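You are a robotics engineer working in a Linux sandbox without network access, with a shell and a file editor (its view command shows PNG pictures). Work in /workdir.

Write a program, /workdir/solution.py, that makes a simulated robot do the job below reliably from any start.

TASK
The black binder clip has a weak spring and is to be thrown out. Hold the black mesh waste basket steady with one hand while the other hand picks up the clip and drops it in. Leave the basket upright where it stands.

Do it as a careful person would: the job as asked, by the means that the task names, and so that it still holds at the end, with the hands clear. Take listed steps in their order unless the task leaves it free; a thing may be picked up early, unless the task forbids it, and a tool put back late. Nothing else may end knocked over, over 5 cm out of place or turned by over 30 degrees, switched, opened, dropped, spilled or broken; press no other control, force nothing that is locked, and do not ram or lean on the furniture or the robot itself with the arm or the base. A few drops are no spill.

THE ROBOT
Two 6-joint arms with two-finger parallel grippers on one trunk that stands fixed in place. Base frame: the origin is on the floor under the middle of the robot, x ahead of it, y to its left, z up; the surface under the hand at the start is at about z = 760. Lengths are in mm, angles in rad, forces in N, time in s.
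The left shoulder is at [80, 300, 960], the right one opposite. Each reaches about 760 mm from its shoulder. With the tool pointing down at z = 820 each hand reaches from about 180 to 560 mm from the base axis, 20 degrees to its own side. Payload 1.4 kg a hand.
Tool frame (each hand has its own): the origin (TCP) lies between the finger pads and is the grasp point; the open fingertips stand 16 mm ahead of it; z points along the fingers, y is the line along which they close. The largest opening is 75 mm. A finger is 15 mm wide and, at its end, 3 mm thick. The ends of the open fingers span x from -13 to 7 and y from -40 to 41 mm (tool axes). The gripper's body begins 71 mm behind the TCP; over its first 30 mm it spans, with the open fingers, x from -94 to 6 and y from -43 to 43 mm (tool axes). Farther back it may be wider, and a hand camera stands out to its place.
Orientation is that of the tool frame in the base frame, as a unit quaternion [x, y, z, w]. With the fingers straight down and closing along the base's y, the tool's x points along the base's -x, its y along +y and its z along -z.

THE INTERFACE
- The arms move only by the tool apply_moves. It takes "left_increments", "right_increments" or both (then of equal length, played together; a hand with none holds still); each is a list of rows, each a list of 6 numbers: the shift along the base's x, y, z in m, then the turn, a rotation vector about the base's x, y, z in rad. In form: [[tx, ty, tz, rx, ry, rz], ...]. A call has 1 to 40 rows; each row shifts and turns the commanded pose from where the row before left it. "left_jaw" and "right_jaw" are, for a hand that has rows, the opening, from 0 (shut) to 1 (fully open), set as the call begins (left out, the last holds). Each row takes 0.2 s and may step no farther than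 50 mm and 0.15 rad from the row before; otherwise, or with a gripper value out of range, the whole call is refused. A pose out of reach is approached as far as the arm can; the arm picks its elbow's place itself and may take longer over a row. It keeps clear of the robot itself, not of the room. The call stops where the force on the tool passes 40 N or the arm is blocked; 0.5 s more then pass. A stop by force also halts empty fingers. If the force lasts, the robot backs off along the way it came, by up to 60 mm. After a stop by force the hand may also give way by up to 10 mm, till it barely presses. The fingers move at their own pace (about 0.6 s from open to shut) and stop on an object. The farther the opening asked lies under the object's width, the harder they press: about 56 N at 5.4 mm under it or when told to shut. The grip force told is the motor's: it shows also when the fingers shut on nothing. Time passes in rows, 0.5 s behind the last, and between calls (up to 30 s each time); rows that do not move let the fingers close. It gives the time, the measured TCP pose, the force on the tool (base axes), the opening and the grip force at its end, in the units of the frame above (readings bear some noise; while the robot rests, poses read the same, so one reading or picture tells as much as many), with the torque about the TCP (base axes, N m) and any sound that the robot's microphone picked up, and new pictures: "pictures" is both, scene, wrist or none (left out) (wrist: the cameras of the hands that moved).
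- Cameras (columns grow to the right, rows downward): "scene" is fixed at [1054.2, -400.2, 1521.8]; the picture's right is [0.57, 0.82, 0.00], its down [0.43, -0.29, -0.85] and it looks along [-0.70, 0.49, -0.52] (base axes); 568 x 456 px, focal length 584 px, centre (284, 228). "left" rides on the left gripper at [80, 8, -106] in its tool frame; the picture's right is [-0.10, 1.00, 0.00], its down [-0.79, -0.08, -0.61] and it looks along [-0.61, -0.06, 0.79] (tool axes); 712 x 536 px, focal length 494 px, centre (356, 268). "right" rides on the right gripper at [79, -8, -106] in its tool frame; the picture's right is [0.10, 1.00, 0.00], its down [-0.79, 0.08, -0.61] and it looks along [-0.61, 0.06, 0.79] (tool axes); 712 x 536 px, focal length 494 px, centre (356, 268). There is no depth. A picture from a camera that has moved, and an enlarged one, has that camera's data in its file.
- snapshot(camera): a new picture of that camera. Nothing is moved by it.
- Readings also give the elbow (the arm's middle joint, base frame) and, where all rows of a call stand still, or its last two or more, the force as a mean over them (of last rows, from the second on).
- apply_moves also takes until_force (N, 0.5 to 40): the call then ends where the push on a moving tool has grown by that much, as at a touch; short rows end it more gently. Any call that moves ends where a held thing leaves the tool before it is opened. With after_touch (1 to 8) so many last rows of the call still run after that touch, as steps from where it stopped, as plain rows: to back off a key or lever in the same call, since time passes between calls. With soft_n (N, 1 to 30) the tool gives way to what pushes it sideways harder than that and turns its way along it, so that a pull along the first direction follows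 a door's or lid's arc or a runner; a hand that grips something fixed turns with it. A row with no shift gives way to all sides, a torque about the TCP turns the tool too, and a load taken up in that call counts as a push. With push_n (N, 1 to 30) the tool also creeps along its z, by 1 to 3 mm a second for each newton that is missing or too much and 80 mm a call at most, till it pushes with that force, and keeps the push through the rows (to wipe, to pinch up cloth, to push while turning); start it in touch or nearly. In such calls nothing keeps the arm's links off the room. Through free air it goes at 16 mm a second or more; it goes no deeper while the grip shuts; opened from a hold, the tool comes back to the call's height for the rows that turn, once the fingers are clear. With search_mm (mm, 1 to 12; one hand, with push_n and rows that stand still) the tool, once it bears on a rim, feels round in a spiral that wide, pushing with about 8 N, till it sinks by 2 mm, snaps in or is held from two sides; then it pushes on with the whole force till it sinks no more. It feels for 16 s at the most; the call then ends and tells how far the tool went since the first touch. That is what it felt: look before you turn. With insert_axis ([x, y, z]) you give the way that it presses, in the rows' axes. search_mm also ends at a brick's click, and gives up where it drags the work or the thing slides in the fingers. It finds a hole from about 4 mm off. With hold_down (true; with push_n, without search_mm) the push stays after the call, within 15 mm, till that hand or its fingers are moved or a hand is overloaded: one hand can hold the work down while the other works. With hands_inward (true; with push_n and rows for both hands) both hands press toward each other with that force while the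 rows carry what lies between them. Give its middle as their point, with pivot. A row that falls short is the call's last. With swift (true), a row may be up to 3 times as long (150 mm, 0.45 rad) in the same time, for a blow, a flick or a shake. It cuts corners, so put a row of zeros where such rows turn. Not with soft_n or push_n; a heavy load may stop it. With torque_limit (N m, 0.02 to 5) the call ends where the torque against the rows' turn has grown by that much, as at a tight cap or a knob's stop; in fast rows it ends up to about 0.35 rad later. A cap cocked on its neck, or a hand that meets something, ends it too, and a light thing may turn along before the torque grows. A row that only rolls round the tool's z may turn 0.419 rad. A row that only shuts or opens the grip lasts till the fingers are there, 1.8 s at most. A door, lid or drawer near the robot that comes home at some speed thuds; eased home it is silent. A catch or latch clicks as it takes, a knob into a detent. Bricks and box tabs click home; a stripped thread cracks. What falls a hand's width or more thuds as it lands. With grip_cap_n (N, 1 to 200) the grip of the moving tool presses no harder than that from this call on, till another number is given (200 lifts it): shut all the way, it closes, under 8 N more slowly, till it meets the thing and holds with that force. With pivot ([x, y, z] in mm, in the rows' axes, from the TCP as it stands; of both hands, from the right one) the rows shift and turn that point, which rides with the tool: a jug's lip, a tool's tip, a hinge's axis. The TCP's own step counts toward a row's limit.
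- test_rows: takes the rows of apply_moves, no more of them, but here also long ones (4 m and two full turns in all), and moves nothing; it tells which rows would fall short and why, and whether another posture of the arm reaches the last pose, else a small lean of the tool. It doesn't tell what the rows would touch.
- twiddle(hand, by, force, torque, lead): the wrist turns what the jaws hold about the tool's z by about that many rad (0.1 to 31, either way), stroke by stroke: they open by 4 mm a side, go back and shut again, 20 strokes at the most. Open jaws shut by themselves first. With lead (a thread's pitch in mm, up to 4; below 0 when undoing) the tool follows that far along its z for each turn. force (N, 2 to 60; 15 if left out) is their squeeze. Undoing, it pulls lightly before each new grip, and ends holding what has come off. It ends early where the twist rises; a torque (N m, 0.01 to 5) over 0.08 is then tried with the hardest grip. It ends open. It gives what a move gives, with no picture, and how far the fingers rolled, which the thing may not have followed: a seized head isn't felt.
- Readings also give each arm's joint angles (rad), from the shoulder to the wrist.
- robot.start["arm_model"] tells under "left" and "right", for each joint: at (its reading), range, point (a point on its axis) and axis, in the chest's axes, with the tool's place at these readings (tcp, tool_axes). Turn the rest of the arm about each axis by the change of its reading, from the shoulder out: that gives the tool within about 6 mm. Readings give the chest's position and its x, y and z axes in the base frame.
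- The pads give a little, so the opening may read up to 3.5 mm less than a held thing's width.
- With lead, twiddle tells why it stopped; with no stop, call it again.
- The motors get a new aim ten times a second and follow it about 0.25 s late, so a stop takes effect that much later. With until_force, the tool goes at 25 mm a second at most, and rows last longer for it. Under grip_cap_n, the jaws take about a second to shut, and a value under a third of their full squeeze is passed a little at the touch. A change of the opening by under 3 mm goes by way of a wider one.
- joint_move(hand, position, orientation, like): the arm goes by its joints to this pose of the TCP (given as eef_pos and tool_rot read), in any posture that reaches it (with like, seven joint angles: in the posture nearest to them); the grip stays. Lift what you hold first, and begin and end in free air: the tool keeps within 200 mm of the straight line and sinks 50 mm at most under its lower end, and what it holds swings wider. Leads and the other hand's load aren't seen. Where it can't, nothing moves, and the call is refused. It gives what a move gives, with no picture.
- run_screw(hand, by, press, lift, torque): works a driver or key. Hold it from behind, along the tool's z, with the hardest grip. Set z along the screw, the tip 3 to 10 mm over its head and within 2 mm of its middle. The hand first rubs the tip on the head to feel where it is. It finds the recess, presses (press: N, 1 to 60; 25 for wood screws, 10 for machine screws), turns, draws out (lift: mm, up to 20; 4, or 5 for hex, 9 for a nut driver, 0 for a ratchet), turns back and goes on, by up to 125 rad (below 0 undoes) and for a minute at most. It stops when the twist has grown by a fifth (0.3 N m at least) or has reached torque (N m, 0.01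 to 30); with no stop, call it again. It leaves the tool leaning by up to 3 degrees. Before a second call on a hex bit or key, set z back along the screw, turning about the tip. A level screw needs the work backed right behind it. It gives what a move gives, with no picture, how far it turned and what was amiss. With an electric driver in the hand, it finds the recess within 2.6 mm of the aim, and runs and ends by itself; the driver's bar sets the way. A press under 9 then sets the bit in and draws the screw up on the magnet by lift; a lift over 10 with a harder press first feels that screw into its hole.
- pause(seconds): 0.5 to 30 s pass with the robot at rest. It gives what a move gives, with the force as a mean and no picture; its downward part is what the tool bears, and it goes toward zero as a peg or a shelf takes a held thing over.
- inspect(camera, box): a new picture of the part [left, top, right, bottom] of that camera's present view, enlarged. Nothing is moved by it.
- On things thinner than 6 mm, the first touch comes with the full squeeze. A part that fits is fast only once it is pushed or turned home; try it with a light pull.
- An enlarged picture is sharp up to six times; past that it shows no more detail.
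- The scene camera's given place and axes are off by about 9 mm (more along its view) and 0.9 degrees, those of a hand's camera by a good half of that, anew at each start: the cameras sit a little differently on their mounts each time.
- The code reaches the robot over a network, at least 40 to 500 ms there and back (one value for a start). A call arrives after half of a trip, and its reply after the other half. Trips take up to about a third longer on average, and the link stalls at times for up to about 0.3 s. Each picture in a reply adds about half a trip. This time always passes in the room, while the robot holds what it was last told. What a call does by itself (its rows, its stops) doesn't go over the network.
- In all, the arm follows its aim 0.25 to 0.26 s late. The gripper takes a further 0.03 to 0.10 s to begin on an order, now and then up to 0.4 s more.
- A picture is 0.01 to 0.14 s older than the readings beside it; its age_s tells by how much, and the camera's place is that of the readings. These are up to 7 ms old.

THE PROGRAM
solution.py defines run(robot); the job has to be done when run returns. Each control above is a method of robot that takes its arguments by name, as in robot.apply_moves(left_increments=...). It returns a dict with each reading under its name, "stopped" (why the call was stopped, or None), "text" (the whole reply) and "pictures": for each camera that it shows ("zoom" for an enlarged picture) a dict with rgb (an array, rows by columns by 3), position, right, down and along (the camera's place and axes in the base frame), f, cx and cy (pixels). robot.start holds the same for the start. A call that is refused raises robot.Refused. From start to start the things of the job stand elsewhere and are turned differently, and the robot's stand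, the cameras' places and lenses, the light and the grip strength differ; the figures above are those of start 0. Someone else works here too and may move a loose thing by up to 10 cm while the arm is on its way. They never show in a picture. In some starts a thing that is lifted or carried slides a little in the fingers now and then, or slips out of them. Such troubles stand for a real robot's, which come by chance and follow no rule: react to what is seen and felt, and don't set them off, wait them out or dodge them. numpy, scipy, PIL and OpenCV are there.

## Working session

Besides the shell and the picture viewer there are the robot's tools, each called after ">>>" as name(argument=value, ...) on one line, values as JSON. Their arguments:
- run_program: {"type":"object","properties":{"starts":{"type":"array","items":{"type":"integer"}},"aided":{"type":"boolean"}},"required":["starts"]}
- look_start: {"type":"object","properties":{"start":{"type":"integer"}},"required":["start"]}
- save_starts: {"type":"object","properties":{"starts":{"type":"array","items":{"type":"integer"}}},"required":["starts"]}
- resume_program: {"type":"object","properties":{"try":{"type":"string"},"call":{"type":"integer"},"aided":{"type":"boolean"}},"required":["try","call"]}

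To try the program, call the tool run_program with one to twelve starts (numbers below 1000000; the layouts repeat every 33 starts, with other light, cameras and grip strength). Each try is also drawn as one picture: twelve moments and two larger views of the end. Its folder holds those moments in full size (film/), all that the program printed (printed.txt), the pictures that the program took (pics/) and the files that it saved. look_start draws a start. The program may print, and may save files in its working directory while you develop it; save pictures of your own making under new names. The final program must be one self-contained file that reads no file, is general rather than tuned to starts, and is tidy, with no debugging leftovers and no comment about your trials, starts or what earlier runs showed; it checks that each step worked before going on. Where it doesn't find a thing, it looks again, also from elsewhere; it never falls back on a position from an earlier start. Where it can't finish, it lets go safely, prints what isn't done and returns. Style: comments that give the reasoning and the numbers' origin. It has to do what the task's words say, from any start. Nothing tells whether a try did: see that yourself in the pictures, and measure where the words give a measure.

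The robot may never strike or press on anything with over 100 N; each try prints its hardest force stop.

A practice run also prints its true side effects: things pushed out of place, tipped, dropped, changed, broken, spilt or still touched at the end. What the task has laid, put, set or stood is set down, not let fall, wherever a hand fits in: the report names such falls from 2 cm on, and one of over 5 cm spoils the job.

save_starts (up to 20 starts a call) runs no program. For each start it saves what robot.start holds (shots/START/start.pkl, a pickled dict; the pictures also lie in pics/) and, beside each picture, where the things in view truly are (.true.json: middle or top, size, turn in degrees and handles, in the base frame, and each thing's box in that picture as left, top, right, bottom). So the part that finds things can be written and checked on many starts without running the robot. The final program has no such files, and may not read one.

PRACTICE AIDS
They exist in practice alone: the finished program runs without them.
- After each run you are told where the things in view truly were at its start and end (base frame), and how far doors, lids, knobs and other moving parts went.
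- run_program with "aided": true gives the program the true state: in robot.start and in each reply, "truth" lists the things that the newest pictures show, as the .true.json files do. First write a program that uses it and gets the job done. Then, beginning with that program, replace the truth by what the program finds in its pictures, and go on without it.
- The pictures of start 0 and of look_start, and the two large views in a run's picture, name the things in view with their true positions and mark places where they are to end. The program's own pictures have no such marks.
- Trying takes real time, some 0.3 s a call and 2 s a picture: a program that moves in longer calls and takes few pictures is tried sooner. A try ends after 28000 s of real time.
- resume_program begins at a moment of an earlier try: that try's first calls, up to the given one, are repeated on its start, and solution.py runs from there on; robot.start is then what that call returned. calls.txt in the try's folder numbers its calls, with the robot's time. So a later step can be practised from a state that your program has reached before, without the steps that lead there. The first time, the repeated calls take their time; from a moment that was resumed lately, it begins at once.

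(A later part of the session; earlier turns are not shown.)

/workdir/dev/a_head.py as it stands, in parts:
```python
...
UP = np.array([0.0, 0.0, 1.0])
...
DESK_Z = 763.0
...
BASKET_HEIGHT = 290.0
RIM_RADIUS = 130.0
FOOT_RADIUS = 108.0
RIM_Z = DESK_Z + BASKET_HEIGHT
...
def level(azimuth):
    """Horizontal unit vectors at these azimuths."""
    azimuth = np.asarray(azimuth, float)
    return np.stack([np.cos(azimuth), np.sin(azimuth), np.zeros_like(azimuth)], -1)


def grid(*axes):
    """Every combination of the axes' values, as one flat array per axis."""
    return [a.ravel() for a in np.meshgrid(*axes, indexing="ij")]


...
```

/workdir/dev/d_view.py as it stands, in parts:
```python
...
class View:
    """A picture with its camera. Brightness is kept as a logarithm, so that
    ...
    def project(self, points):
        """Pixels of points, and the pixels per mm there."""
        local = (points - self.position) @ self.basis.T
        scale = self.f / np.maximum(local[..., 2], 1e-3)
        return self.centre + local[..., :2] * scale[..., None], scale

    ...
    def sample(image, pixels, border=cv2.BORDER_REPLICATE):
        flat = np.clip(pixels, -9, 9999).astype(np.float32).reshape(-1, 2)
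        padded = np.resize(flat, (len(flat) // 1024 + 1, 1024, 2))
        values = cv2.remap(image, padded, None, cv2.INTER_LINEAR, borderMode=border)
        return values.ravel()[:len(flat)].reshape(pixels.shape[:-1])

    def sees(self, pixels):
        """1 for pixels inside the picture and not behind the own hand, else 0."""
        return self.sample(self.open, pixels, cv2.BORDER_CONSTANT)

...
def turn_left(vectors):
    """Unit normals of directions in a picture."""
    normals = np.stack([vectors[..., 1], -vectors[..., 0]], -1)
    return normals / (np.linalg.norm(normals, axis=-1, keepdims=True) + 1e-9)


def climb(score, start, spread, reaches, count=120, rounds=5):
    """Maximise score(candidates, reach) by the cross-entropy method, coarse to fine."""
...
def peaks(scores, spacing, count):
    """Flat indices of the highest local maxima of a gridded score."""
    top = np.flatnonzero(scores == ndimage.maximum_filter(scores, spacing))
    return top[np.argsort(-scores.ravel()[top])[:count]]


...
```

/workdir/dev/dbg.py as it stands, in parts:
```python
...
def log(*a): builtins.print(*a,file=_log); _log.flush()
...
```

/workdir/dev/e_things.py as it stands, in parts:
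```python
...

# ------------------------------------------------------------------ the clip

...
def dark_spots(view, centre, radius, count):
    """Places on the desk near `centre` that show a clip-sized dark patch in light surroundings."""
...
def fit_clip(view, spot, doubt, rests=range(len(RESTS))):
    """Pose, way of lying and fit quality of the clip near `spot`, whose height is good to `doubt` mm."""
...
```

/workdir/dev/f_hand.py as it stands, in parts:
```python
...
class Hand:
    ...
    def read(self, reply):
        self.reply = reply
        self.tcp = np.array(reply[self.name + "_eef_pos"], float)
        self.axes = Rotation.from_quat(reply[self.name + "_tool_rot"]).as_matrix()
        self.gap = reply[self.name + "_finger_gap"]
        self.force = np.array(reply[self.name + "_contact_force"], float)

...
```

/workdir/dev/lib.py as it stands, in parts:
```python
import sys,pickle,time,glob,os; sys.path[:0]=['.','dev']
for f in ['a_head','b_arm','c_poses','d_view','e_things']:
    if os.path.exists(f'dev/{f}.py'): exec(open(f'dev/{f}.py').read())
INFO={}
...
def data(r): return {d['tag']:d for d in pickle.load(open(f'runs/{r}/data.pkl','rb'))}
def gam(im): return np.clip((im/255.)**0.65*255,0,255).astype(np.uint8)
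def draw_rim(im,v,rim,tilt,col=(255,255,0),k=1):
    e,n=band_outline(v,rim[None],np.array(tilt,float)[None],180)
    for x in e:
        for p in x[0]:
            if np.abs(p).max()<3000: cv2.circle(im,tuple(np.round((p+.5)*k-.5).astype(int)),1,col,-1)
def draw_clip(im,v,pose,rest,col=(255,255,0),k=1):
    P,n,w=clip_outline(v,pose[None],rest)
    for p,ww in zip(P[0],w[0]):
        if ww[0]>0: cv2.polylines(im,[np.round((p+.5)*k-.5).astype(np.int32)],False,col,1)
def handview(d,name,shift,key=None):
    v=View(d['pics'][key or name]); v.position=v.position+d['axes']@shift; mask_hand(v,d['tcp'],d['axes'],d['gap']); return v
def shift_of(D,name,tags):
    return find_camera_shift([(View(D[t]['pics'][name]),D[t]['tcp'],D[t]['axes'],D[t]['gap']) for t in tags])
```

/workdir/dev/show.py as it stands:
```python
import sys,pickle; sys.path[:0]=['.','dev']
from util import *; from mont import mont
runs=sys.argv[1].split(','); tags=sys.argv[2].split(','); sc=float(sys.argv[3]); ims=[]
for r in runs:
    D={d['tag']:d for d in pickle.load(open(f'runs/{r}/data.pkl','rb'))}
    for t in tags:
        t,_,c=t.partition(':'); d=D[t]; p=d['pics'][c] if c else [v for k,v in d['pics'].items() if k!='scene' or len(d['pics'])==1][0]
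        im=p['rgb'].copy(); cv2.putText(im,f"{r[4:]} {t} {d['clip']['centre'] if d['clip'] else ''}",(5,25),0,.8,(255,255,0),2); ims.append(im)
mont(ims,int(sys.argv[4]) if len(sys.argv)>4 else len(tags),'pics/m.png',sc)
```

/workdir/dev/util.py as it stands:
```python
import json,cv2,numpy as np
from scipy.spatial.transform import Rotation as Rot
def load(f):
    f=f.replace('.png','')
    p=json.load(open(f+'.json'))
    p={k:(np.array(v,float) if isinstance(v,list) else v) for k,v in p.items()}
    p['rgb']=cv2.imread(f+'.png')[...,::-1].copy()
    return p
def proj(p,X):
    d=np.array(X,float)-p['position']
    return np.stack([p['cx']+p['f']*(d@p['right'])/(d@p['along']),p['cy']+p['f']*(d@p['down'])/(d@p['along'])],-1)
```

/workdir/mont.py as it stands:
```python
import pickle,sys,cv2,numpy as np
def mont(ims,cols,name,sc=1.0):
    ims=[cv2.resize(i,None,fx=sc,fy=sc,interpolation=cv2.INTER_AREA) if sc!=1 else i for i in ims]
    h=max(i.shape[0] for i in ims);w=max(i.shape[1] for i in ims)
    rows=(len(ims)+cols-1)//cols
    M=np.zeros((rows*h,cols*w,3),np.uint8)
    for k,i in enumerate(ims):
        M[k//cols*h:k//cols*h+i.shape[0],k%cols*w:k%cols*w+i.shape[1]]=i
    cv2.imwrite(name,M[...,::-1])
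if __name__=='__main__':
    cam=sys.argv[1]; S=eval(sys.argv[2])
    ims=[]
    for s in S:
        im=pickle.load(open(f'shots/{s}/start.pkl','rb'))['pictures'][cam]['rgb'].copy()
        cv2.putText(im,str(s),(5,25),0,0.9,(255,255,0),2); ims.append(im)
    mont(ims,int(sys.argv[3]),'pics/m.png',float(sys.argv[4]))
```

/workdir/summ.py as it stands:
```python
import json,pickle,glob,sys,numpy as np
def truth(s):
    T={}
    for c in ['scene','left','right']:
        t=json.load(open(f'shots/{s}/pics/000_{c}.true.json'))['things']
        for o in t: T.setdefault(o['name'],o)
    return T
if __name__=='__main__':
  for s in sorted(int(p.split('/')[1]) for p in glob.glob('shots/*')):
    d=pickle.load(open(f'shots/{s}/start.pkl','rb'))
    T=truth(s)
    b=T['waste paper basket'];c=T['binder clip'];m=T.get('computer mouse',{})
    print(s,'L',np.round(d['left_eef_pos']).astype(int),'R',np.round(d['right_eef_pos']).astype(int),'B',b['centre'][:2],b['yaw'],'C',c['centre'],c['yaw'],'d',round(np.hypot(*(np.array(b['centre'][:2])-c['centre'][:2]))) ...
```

View /workdir/pics/m.png

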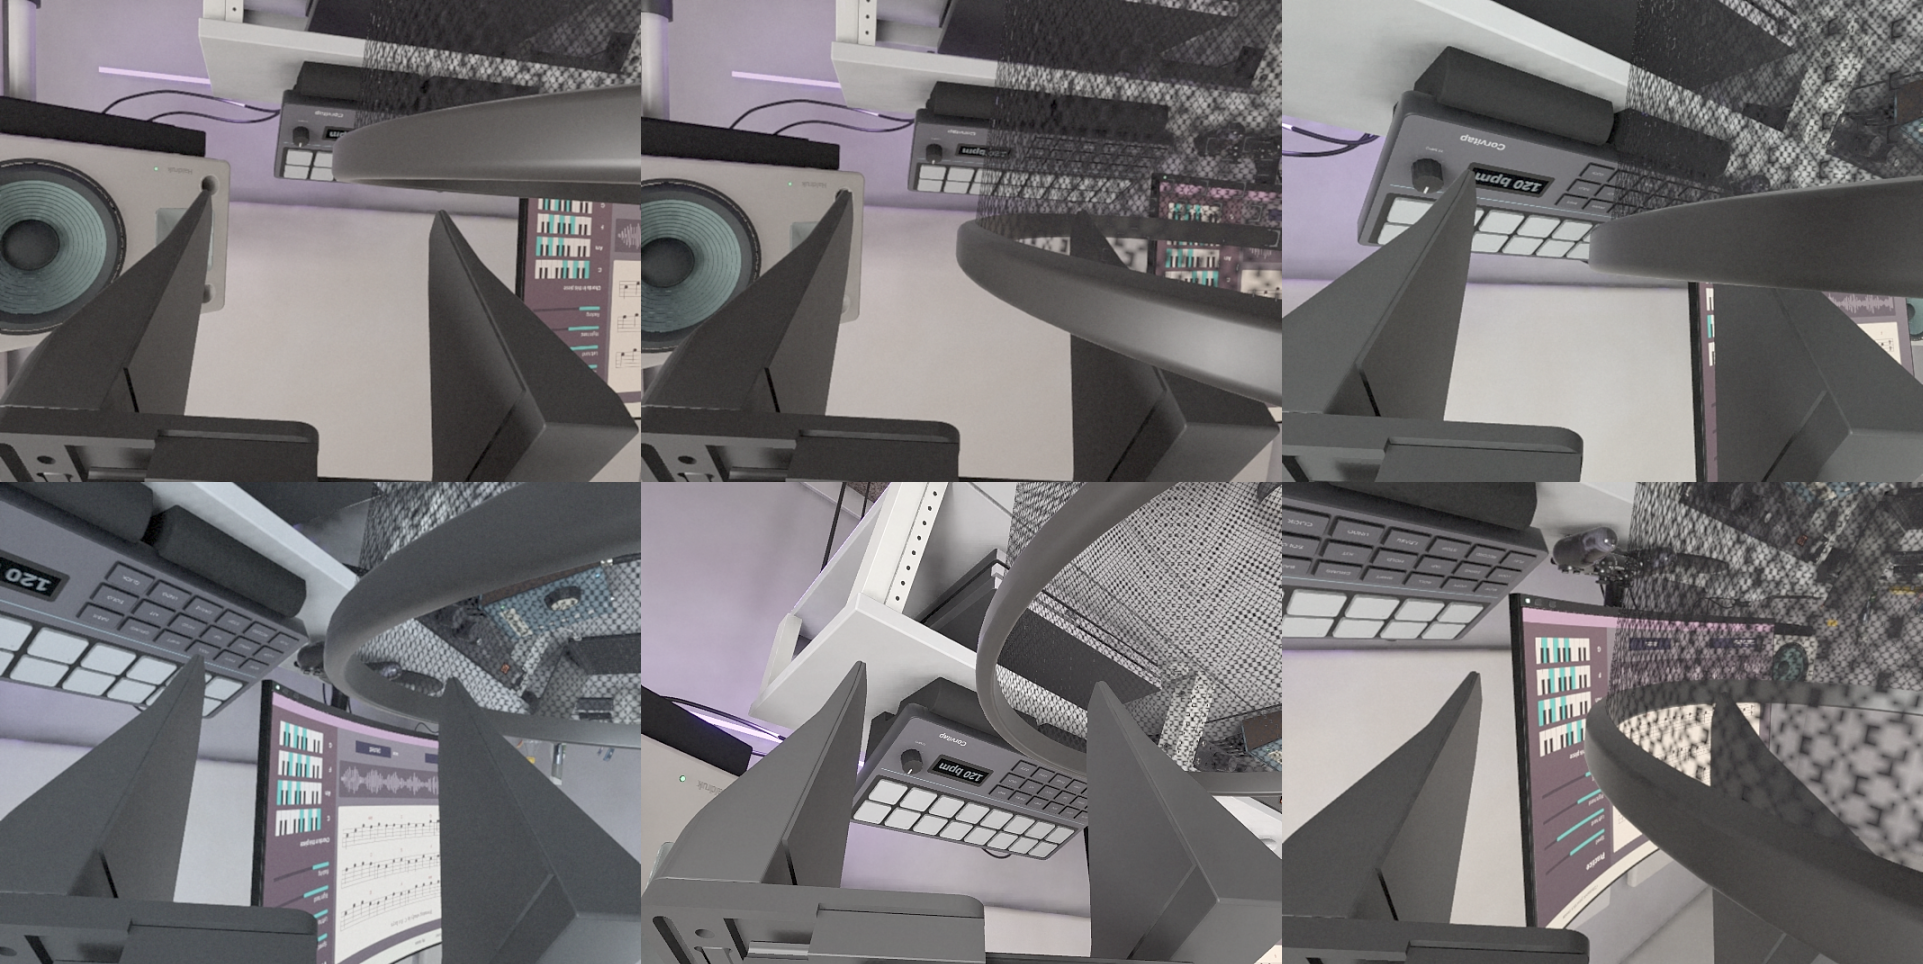

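```bash
cd /workdir && python3 - <<'E'
s=open('dev/e_things.py').read()
i=s.index('# ------------------------------------------------------------------ the clip')
clip=s[i:]
open('dev/e2_clip.py','w').write(clip)
open('dev/e_old.py','w').write(s)
E
cat > dev/e1_basket.py <<'E'
# ---------------------------------------------------------------- the basket

# The solid band that forms the rim, fitted to close pictures of it.
BAND_WIDTH = 7.0
BAND_HEIGHT = 14.0


def leaning(tilts):
    """Rotation matrices for small turns about the base's x and y."""
    return Rotation.from_rotvec(np.pad(tilts, ((0, 0), (0, 1)))).as_matrix()


def band_outline(view, rims, turns, count):
    """The band's two edges as points, outward normals and visible lengths; and its middle line."""
    ring = level(np.arange(count) * 2 * np.pi / count)
    section = np.stack(grid([RIM_RADIUS, RIM_RADIUS - BAND_WIDTH], [0, -BAND_HEIGHT]), -1)
    corners = ring[:, None] * section[:, :1] + UP * section[:, 1:]
    pixels = view.project(rims[:, None] + corners.reshape(-1, 3) @ turns.transpose(0, 2, 1))[0]
    pixels = pixels.reshape(len(rims), count, 4, 2)
    middle = pixels.mean(2)
    across = (pixels * turn_left(np.roll(middle, -1, 1) - np.roll(middle, 1, 1))[:, :, None]).sum(-1)
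    eye = np.einsum("ni,nij->nj", view.position - rims, turns)[:, None]
    edges = []
    for side in (1, -1):
        outermost = (side * across).argmax(-1)
        line = np.take_along_axis(pixels, outermost[..., None, None], 2)[:, :, 0]
        # Seen edge-on, the near and the far arc overlap. A line of sight cuts
        # the ring's cylinder twice; the edge shows if the other cut misses the band.
        sight = corners[np.arange(count), outermost] - eye
        power = (eye[..., :2] ** 2).sum(-1) - (RIM_RADIUS - BAND_WIDTH / 2) ** 2
        other_cut = power / (sight[..., :2] ** 2).sum(-1)
        height = eye[..., 2] + other_cut * sight[..., 2]
        clear = np.abs(height + BAND_HEIGHT / 2) > BAND_HEIGHT / 2 - 1
        steps = np.roll(line, -1, 1) - line
        points = line + steps / 2
        lengths = np.minimum(np.linalg.norm(steps, axis=-1), 60) * clear * view.sees(points)
        edges.append((points, side * turn_left(steps), lengths))
    return edges, middle


def rim_score(view, rims, turns, reach, count):
    """Evidence for a rim: a plain band between two unbroken edges.

    Contrast is averaged along short arcs before its sign is dropped, which
    cancels the mesh's own texture and allows a lighter or darker background.
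    """
    edges, middle = band_outline(view, rims, turns, count)
    shade = view.sample(view.shade(1.0), middle)
    rough = np.tanh(np.abs(shade - np.roll(shade, 1, 1)) / 0.25) + 2 * np.maximum(0, shade - np.log(120))
    evidence, length = 0, 100.0            # a short piece of outline proves little
    for points, normals, lengths in edges:
        contrast = np.tanh(view.contrast(points, normals, reach) / 0.3) * lengths
        arcs = contrast.reshape(len(rims), -1, 4).sum(-1)
        evidence = evidence + np.abs(arcs).sum(-1) - 0.5 * (rough * lengths).sum(-1)
        length = length + lengths.sum(-1)
    return evidence / length


def find_basket(view):
    """The middle of the basket's mouth and the fit's quality, from the scene camera."""
    def score(places, reach):
        rims = places + UP * RIM_Z
        # The floor of the basket is a solid black disc.
        floor = view.project(rims[:, None] - UP * (BASKET_HEIGHT - 10)
                             + 0.7 * FOOT_RADIUS * level(np.arange(12) * np.pi / 6))[0]
        bright = np.maximum(0, view.sample(view.shade(2.0), floor) - np.log(70)) * view.sees(floor)
        return (rim_score(view, rims, leaning(0 * rims[:, :2]), reach, 96)
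                - 0.5 * bright.mean(-1) - 0.015 * (places[:, 2] / 12) ** 2)

    xs, ys = np.arange(250, 850, 5.0), np.arange(-550, 550, 5.0)
    places = np.stack(grid(xs, ys, [0]), -1)
    scores = np.concatenate([score(part, 2) for part in np.array_split(places, 20)])
    starts = places[peaks(scores.reshape(len(xs), -1), 7, 6)]
    place, quality = max((climb(score, s, [3, 3, 6], (2, 1.2), 64) for s in starts),
                         key=lambda r: r[1])
    return place + UP * RIM_Z, quality


def fit_rim(sightings, rim):
    """Where the rim is for a hand whose camera took these (view, TCP) pairs, near the guess `rim`.

    The hand leans up to 6 degrees off its readings, so the rim seems to lean
    about the TCP; that lean is fitted too. The guess is good to about 15 mm.
    """
    def score(values, reach):
        turns = leaning(values[:, 3:])
        fits = [rim_score(view, tcp + turns @ (rim + values[:, :3] - tcp)[..., None] @ [1], turns, reach, 160)
                for view, tcp in sightings]
        return np.mean(fits, 0) - 0.004 * ((values / [15, 15, 8, 0.05, 0.05]) ** 2).sum(-1)

    xs, zs, leans = np.arange(-36, 37, 6.0), np.arange(-12, 13, 6.0), [-0.04, 0, 0.04]
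    values = np.stack(grid(xs, xs, zs, [0], [0]), -1)
    starts = values[peaks(score(values, 8).reshape(len(xs), len(xs), -1), 3, 4)]
    best, quality = max((climb(score, s, [5, 5, 4, 0.03, 0.03], (8, 4, 2), 80) for s in starts),
                        key=lambda r: r[1])
    INFO['lean'] = best[3:] #DBG
    return rim + best[:3], quality
E
sed -i "s/'e_things'/'e1_basket','e2_clip'/" dev/lib.py
python3 - <<'E'
s=open('/workdir/dev/lib.py').read()
i=s.index('def draw_rim'); j=s.index('def draw_clip')
s=s[:i]+'''def draw_rim(im,v,rim,tilt,tcp=None,col=(255,255,0),k=1):
    T=leaning(np.array(tilt,float)[None])
    if tcp is not None: rim=tcp+T[0]@(rim-tcp)
    e,m=band_outline(v,rim[None],T,160)
    for P,n,w in e:
        for p,ww in zip(P[0],w[0]):
            if ww>0: cv2.circle(im,tuple(np.round((p+.5)*k-.5).astype(int)),2,col,-1)
'''+s[j:]
open('/workdir/dev/lib.py','w').write(s)
E
cat > dev/t8.py <<'E'
exec(open('dev/lib.py').read())
ims=[]
for r in sys.argv[1].split(','):
    D=data('005_start'+r)
    sh,q=shift_of(D,'right',['startR','rim80','rim40']); print(r,'shift',sh,q)
    rim0,q=find_basket(View(D['startR']['pics']['scene'])); 
    tr=np.array(D['startR']['basket']['centre'][:2]+[RIM_Z]); print(' scene',rim0-tr,q)
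    S={t:(handview(D[t],'right',sh),D[t]['tcp']) for t in ['rim80','rim40','rim0','held']}
    for ts in [['rim80'],['rim40'],['rim0'],['held'],['rim80','rim40'],['rim80','rim40','rim0']]:
        t0=time.time(); rim,q=fit_rim([S[t] for t in ts],rim0); tilt=INFO['lean']
        dl=D['rim0']['tcp']-rim; dh=D['held']['tcp']-rim
        print(' ',ts,rim-tr,np.degrees(tilt),f'{q:.2f} tcp r {np.hypot(*dl[:2]):.1f} z {dl[2]:.1f} held r {np.hypot(*dh[:2]):.1f} {time.time()-t0:.1f}s')
    for t in S:
        v=S[t][0]; im=gam(v.picture['rgb']); draw_rim(im,v,rim,tilt,S[t][1]); ims.append(im)
mont(ims,4,'pics/m.png',0.6)
E
python3 dev/t8.py 8,25,13
```

```text
8 shift [ 6.4 -1.9 -1.5] 0.7449379767897913
 scene [-18.5  13.3  -4. ] 0.5970726326778938
  ['rim80'] [ 11.3   3.  -10.7] [-0.4 -1.8] 0.52 tcp r 127.7 z 0.9 held r 124.3 0.6s
  ['rim40'] [ 0.5  4.9 -0.6] [-1.1  0.9] 0.68 tcp r 130.2 z -9.2 held r 126.9 0.7s
  ['rim0'] [15.2  6.6 -0.6] [-1.3 -0.2] 0.59 tcp r 131.3 z -9.2 held r 127.9 0.7s
  ['held'] [22.   7.4  0.3] [-1.1  0.3] 0.54 tcp r 132.4 z -10.1 held r 129.0 0.7s
  ['rim80', 'rim40'] [-1.7  5.9 -0.3] [-1.1  0.7] 0.53 tcp r 131.4 z -9.5 held r 128.1 1.3s
  ['rim80', 'rim40', 'rim0'] [ 9.   7.1 -1.3] [-1.3  0.1] 0.49 tcp r 131.9 z -8.5 held r 128.5 2.0s
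25 shift [-5.4  2.1  5.3] 0.6389055968991124
 scene [  9.1  17.9 -11.8] 0.4725869389766029
  ['rim80'] [ 1.2  2.9 -6. ] [-2.1 -4.1] 0.60 tcp r 128.4 z -3.8 held r 123.3 0.7s
  ['rim40'] [16.5  3.4 -5.7] [ 0.4 -1.8] 0.50 tcp r 132.3 z -4.1 held r 127.2 0.7s
  ['rim0'] [ 6.9 11.3  2.1] [ 0.4 -1.5] 0.62 tcp r 137.6 z -11.9 held r 132.6 0.8s
  ['held'] [ 6.2 11.8  4. ] [ 0.4 -2.5] 0.73 tcp r 138.0 z -13.8 held r 132.9 0.6s
  ['rim80', 'rim40'] [ 8.9  3.1 -1.4] [-1.1 -1.1] 0.46 tcp r 130.1 z -8.4 held r 125.0 1.2s
  ['rim80', 'rim40', 'rim0'] [13.9  4.9  1.3] [-1.   0.2] 0.40 tcp r 133.0 z -11.1 held r 128.0 1.9s
13 shift [ 0.1 -3.   2.4] 0.6182588594136144
 scene [ 7.2 13.1  2.9] 0.49622054226546775
  ['rim80'] [-2.3  7.8 -6.6] [-0.2  1.1] 0.56 tcp r 133.2 z -4.1 held r 126.5 0.7s
  ['rim40'] [ 23.   -0.6 -16.7] [3.3 2.2] 0.39 tcp r 131.3 z 6.0 held r 124.1 0.7s
  ['rim0'] [ 19.3   9.3 -11.6] [0.8 3.5] 0.47 tcp r 139.5 z 0.9 held r 132.4 0.7s
  ['held'] [ 14.9  15.9 -12.4] [3.4 2.4] 0.52 tcp r 144.7 z 1.7 held r 137.6 0.6s
  ['rim80', 'rim40'] [-6.5  7.2 -8.9] [-0.6 -0.4] 0.40 tcp r 132.0 z -1.8 held r 125.3 1.4s
  ['rim80', 'rim40', 'rim0'] [  9.1   1.5 -11.4] [3.  2.9] 0.41 tcp r 129.2 z 0.7 held r 122.2 2.0s
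```

View /workdir/pics/m.png

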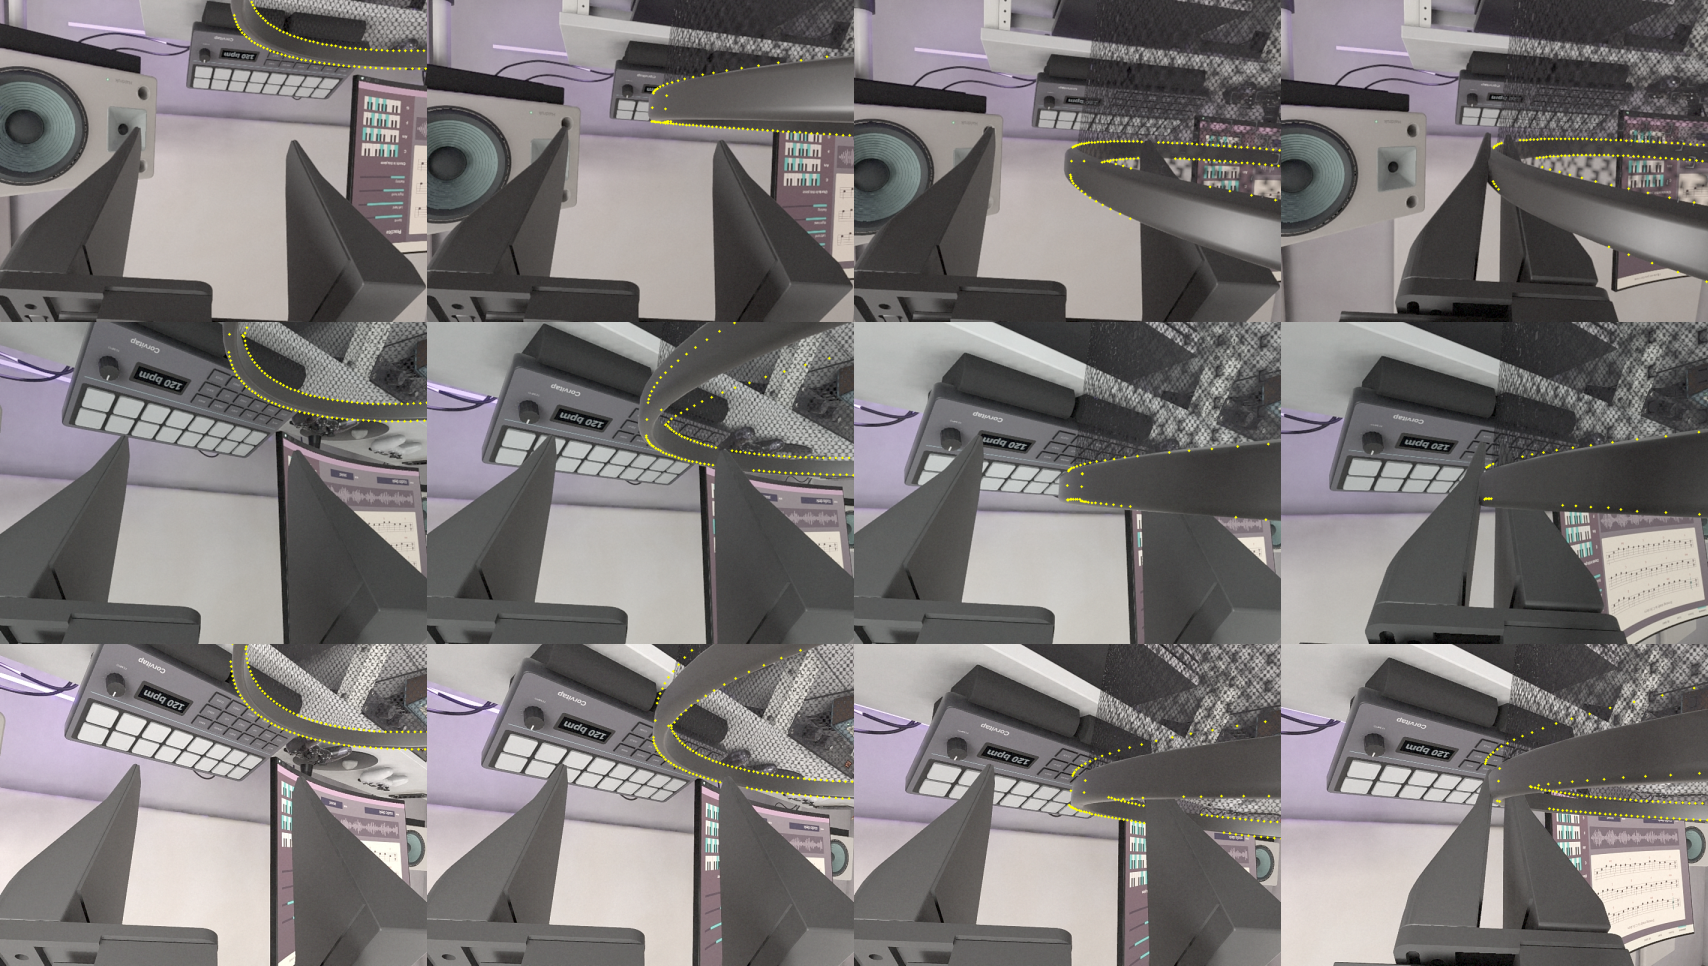

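```bash
cd /workdir && cat > dev/t10.py <<'E'
exec(open('dev/lib.py').read())
SS={}
for r in '0,8,13,22,25,26'.split(','):
    D=data('005_start'+r)
    sh,q=shift_of(D,'right',['startR','rim80','rim40'])
    tr=np.array(D['startR']['basket']['centre'][:2]+[RIM_Z])
    SS[r]=({t:(handview(D[t],'right',sh),D[t]['tcp']) for t in ['rim80','rim40','rim0','held']},tr,D)
def fit(sightings,rim,n=4):
    def score(values, reach):
        turns = leaning(values[:, 3:])
        fits = [rim_score(view, tcp + turns @ (rim + values[:, :3] - tcp)[..., None] @ [1], turns, reach, 120) for view, tcp in sightings]
        return np.mean(fits, 0) - 0.002 * ((values / [15, 15, 8, 0.05, 0.05]) ** 2).sum(-1)
    rs=np.random.default_rng(1)
    return max((climb(score, rs.normal(size=5)*[6,6,4,.02,.02]*(k>0), [7, 7, 5, 0.03, 0.03], (12,7, 4, 2), 64,6) for k in range(n)), key=lambda r: r[1])
for BAND_WIDTH,BAND_HEIGHT in [(7,14),(7,13),(7,12),(7,11),(6,12),(5,12),(5,13),(6,10)]:
    out=[]
    for r,(S,tr,D) in SS.items():
        b,q=fit([S[t] for t in ['rim80','rim40','rim0']],tr); out.append((q,b))
    print(BAND_WIDTH,BAND_HEIGHT,f'{np.mean([o[0] for o in out]):.3f}',' '.join(f'{q:.2f}{b[:3]}' for q,b in out),flush=True)
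E
python3 dev/t10.py
```

```text
7 14 0.439 0.39[5.4 4.2 9. ] 0.49[10.7  6.9 -2. ] 0.37[ 11.9   3.4 -10.4] 0.51[12.  -1.5 -2.3] 0.42[0.3 2.3 1.9] 0.45[ 1.7  2.8 -1.3]
7 13 0.434 0.45[1.8 6.2 9.6] 0.48[ 7.   6.8 -1.9] 0.39[ 1.   2.5 -9.3] 0.47[12.1 -2.  -2.7] 0.43[5.3 2.3 2.1] 0.38[ 4.1  2.  -1.6]
7 12 0.456 0.49[2.8 4.4 8.5] 0.45[ 6.6  6.4 -3. ] 0.40[ 12.7  -1.2 -12.8] 0.45[17.1 -2.2 -5.1] 0.46[1.5 2.5 1.4] 0.50[ 2.   2.3 -1.8]
7 11 0.424 0.46[2.7 4.4 7.8] 0.40[ 5.   5.  -3.5] 0.42[ 12.4   1.4 -12.4] 0.40[16.  -2.1 -4.7] 0.46[-3.6  4.3  2.4] 0.40[-4.8  3.1 -2.6]
6 12 0.463 0.48[2.5 4.3 8.4] 0.45[ 7.2  4.5 -3. ] 0.40[  9.9   4.4 -10.7] 0.52[10.8 -1.1 -1.5] 0.47[2.5 3.1 0.9] 0.47[ 1.3  3.  -1.8]
5 12 0.454 0.51[3.3 4.1 8. ] 0.46[ 2.3  3.2 -2.3] 0.35[ 16.8   1.2 -12.4] 0.51[12.4  0.9 -2.8] 0.47[3.3 2.9 0.6] 0.43[-2.2  5.2 -1.9]
5 13 0.429 0.44[6.  3.7 8.1] 0.46[ 9.   5.1 -3.1] 0.39[ 2.1  3.6 -9.9] 0.50[12.5  0.9 -2.6] 0.42[1.  4.7 2. ] 0.37[ 3.9  4.1 -1.3]
6 10 0.381 0.40[2.  4.6 6.9] 0.40[ 3.3  3.3 -4.5] 0.34[  6.9   2.6 -11.9] 0.43[ 8.   1.7 -1.5] 0.37[-7.9  2.7  1.7] 0.35[ 1.3  1.5 -3. ]
```

```bash
cd /workdir && sed -i 's/^BAND_WIDTH = 7.0/BAND_WIDTH = 6.5/; s/^BAND_HEIGHT = 14.0/BAND_HEIGHT = 12.5/' dev/e1_basket.py && python3 dev/show.py 005_start8,005_start25,005_start13,005_start26 scenezoom,clip100,clip35,clipzoom,clip0 0.52
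```

```text
(no output)
```

View /workdir/pics/m.png

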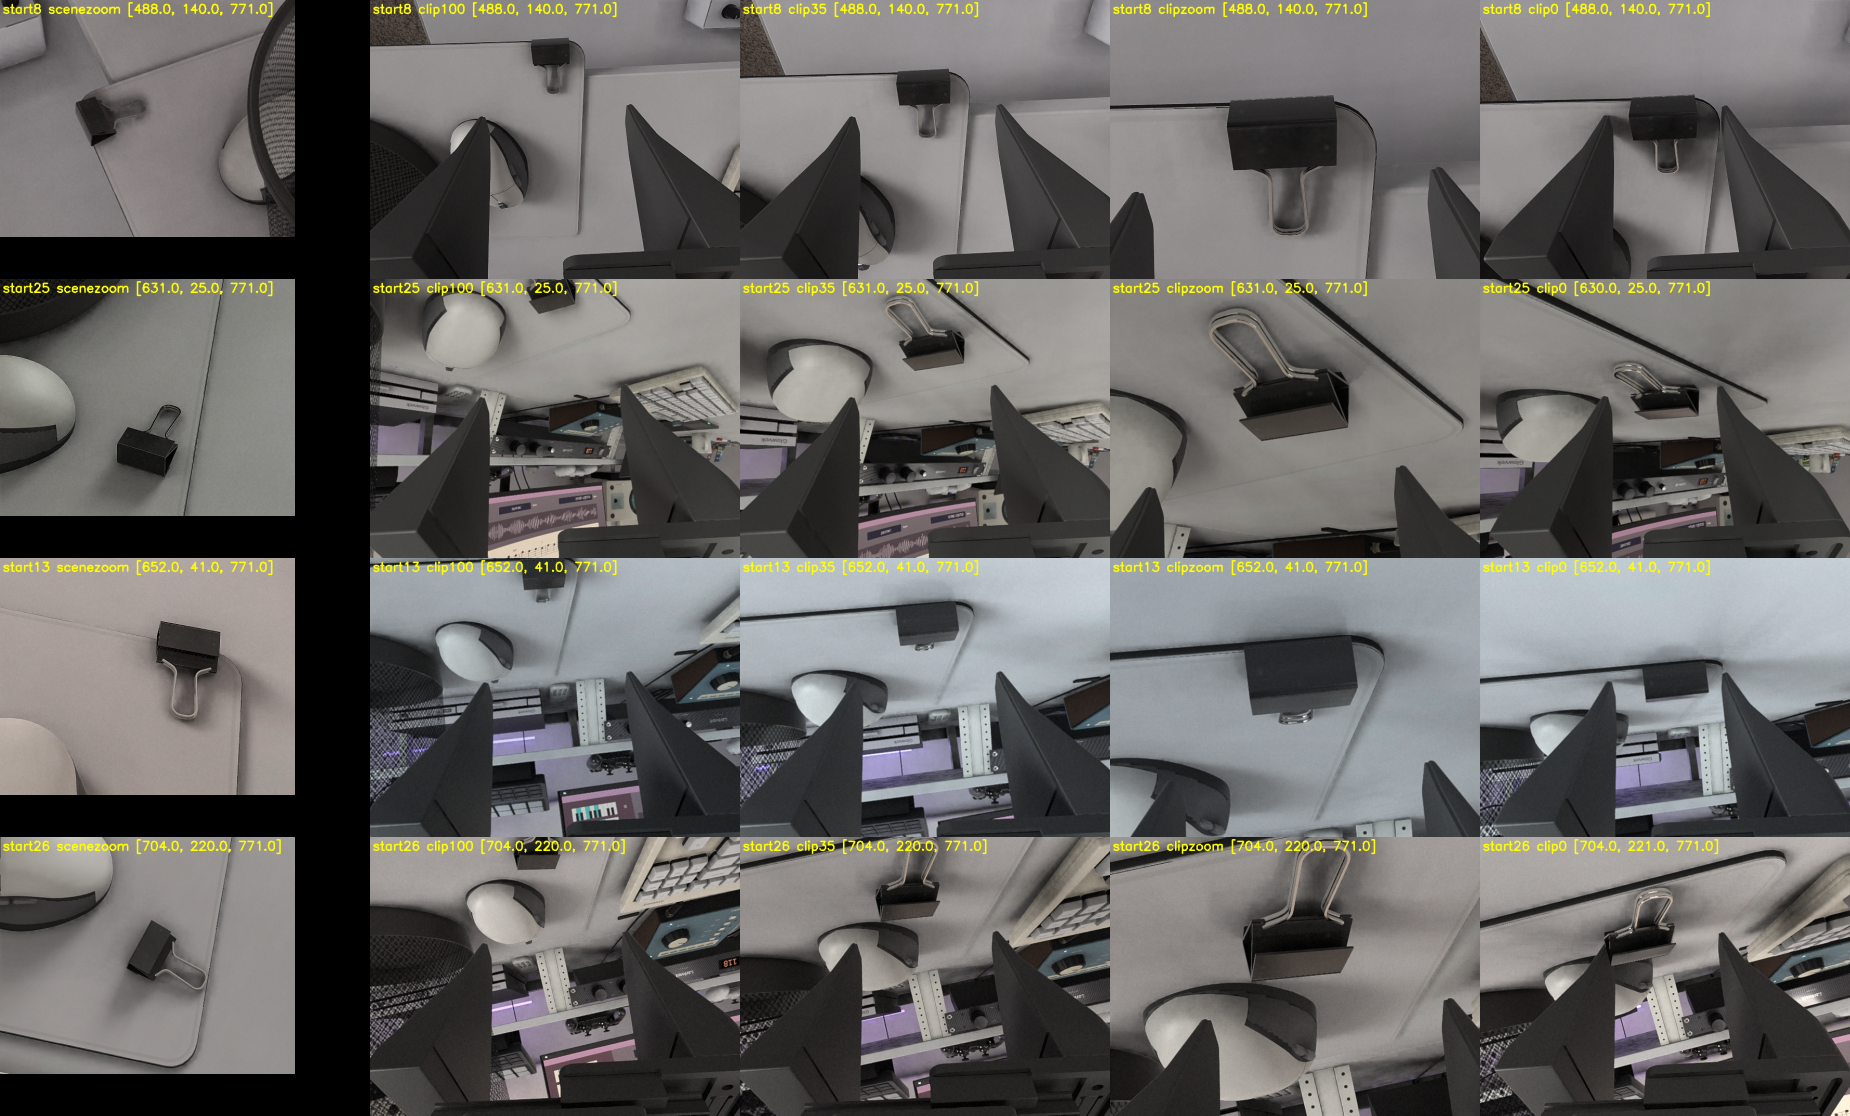

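```bash
cd /workdir && cat > dev/t11.py <<'E'
exec(open('dev/lib.py').read())
V=[]
for r in '0,8,13,22,25,26'.split(','):
    D=data('005_start'+r)
    sh,q=shift_of(D,'left',['startL','clip100','clip35']); print(r,sh,q)
    for t in ['scenezoom','clip35','clipzoom','clip0']:
        d=D[t]
        if t=='scenezoom': v=View(d['pics']['zoom']); C=D['startL']['clip']
        else:
            if r in('0','22'): continue
            v=handview(d,'left',sh,'zoom' if 'zoom' in t else None); C=d['clip'] or D['clip35']['clip']
        c=np.array(C['centre'][:2]+[DESK_Z])-15*level(np.radians(C['yaw']+90))
        sp=dark_spots(v,c,40,1)
        t0=time.time(); pose,rest,q=fit_clip(v,sp[0] if sp else c,8)
        print(' ',t,'spot',(sp[0]-c) if sp else None,'fit',pose[:3]-c,f"yaw {(np.degrees(pose[3])-C['yaw']+180)%360-180:.1f}",np.degrees(pose[4:]),rest,f'{q:.2f} {time.time()-t0:.1f}s')
        V.append((r,t,v,pose,rest,c,np.radians(C['yaw'])))
pickle.dump([(r,t,v.picture,v.position,v.open,p,rest,c,y) for r,t,v,p,rest,c,y in V],open('dev/clipviews.pkl','wb'))
ims=[]
for r,t,v,pose,rest,c,y in V:
    u,s=v.project(pose[:3]+UP*8); im=gam(v.picture['rgb']); draw_clip(im,v,pose,rest)
    h=int(32*s); ims.append(cv2.resize(cv2.getRectSubPix(im,(2*h,2*h),tuple(map(float,u))),(300,300)))
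mont(ims,6,'pics/m.png')
E
python3 dev/t11.py
```

```text
0 [ 4.4  0.8 -0.1] 0.5417934906038544
  scenezoom spot [  4. -12.   0.] fit [-12.3   0.8  -7.9] yaw 1.0 [ 0.6 -3.7] 0 0.49 0.3s
8 [-2.1  0.7  6. ] 0.8966989207043807
  scenezoom spot [-20.  16.   0.] fit [-22.2  10.6   2.2] yaw -5.7 [-5.3 -5.6] 2 0.34 0.3s
  clip35 spot [0. 0. 0.] fit [-1.3 -3.  -4.3] yaw 177.4 [-0.5 -0.6] 1 0.70 0.3s
  clipzoom spot [0. 0. 0.] fit [-1.1 -3.  -4.5] yaw -2.5 [-0.5 -0. ] 1 0.69 0.3s
  clip0 spot [0. 0. 0.] fit [-1.  -1.4 -4.4] yaw 178.4 [ 0.9 -0.8] 1 0.58 0.3s
13 [ 3.4 -0.4  5.9] 0.4945872559763249
  scenezoom spot [ 8. 16.  0.] fit [ 5.7 21.5 -0.3] yaw 178.9 [-0.7 -1.6] 0 0.59 0.3s
  clip35 spot [-12.  16.   0.] fit [-0.2  1.6 -6.9] yaw -0.5 [-1.4  2.3] 0 0.63 0.3s
  clipzoom spot [-12.  16.   0.] fit [-0.7  2.2 -6.6] yaw 0.5 [-1.  2.] 0 0.62 0.3s
  clip0 spot [-20.  28.   0.] fit [  4.5   0.5 -11.1] yaw -178.2 [0.5 3.4] 0 0.70 0.3s
22 [11.2  5.6 -6.6] 0.6292797648822522
  scenezoom spot [-16.   4.   0.] fit [-17.8  -3.   -8.4] yaw 178.1 [-2.2 -1.9] 1 0.52 0.3s
25 [1.9 1.7 2.2] 0.7179556547981021
  scenezoom spot [20. 24.  0.] fit [  2.4   8.5 -23.7] yaw 2.7 [ 1.1 -6.7] 0 0.69 0.2s
  clip35 spot [-4. -4.  0.] fit [23.6  3.9 -9.9] yaw -174.4 [-1.4  1.5] 0 0.53 0.2s
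  clipzoom spot [-4.  0.  0.] fit [ 19.8   4.6 -10. ] yaw 5.7 [-0.   0.6] 0 0.56 0.3s
  clip0 spot [-20.   4.   0.] fit [ 30.8   4.2 -13.8] yaw -161.8 [-0.2  2.1] 0 0.50 0.3s
26 [-2.2 -1.1 -2.8] 0.6286811534717343
  scenezoom spot [  8. -40.   0.] fit [ 18.9 -39.3  -3.8] yaw 126.7 [ 1.1 -0.5] 0 0.28 0.2s
  clip35 spot [4. 0. 0.] fit [ 33.  -42.1 -29.7] yaw 171.8 [1.4 2. ] 0 0.37 0.3s
  clipzoom spot [4. 0. 0.] fit [ 33.9 -42.6 -30. ] yaw 169.4 [-0.1  3. ] 0 0.35 0.3s
  clip0 spot [ 4. -4.  0.] fit [ 22.6 -30.1 -12.7] yaw 160.2 [3.3 0.1] 0 0.44 0.3s
```

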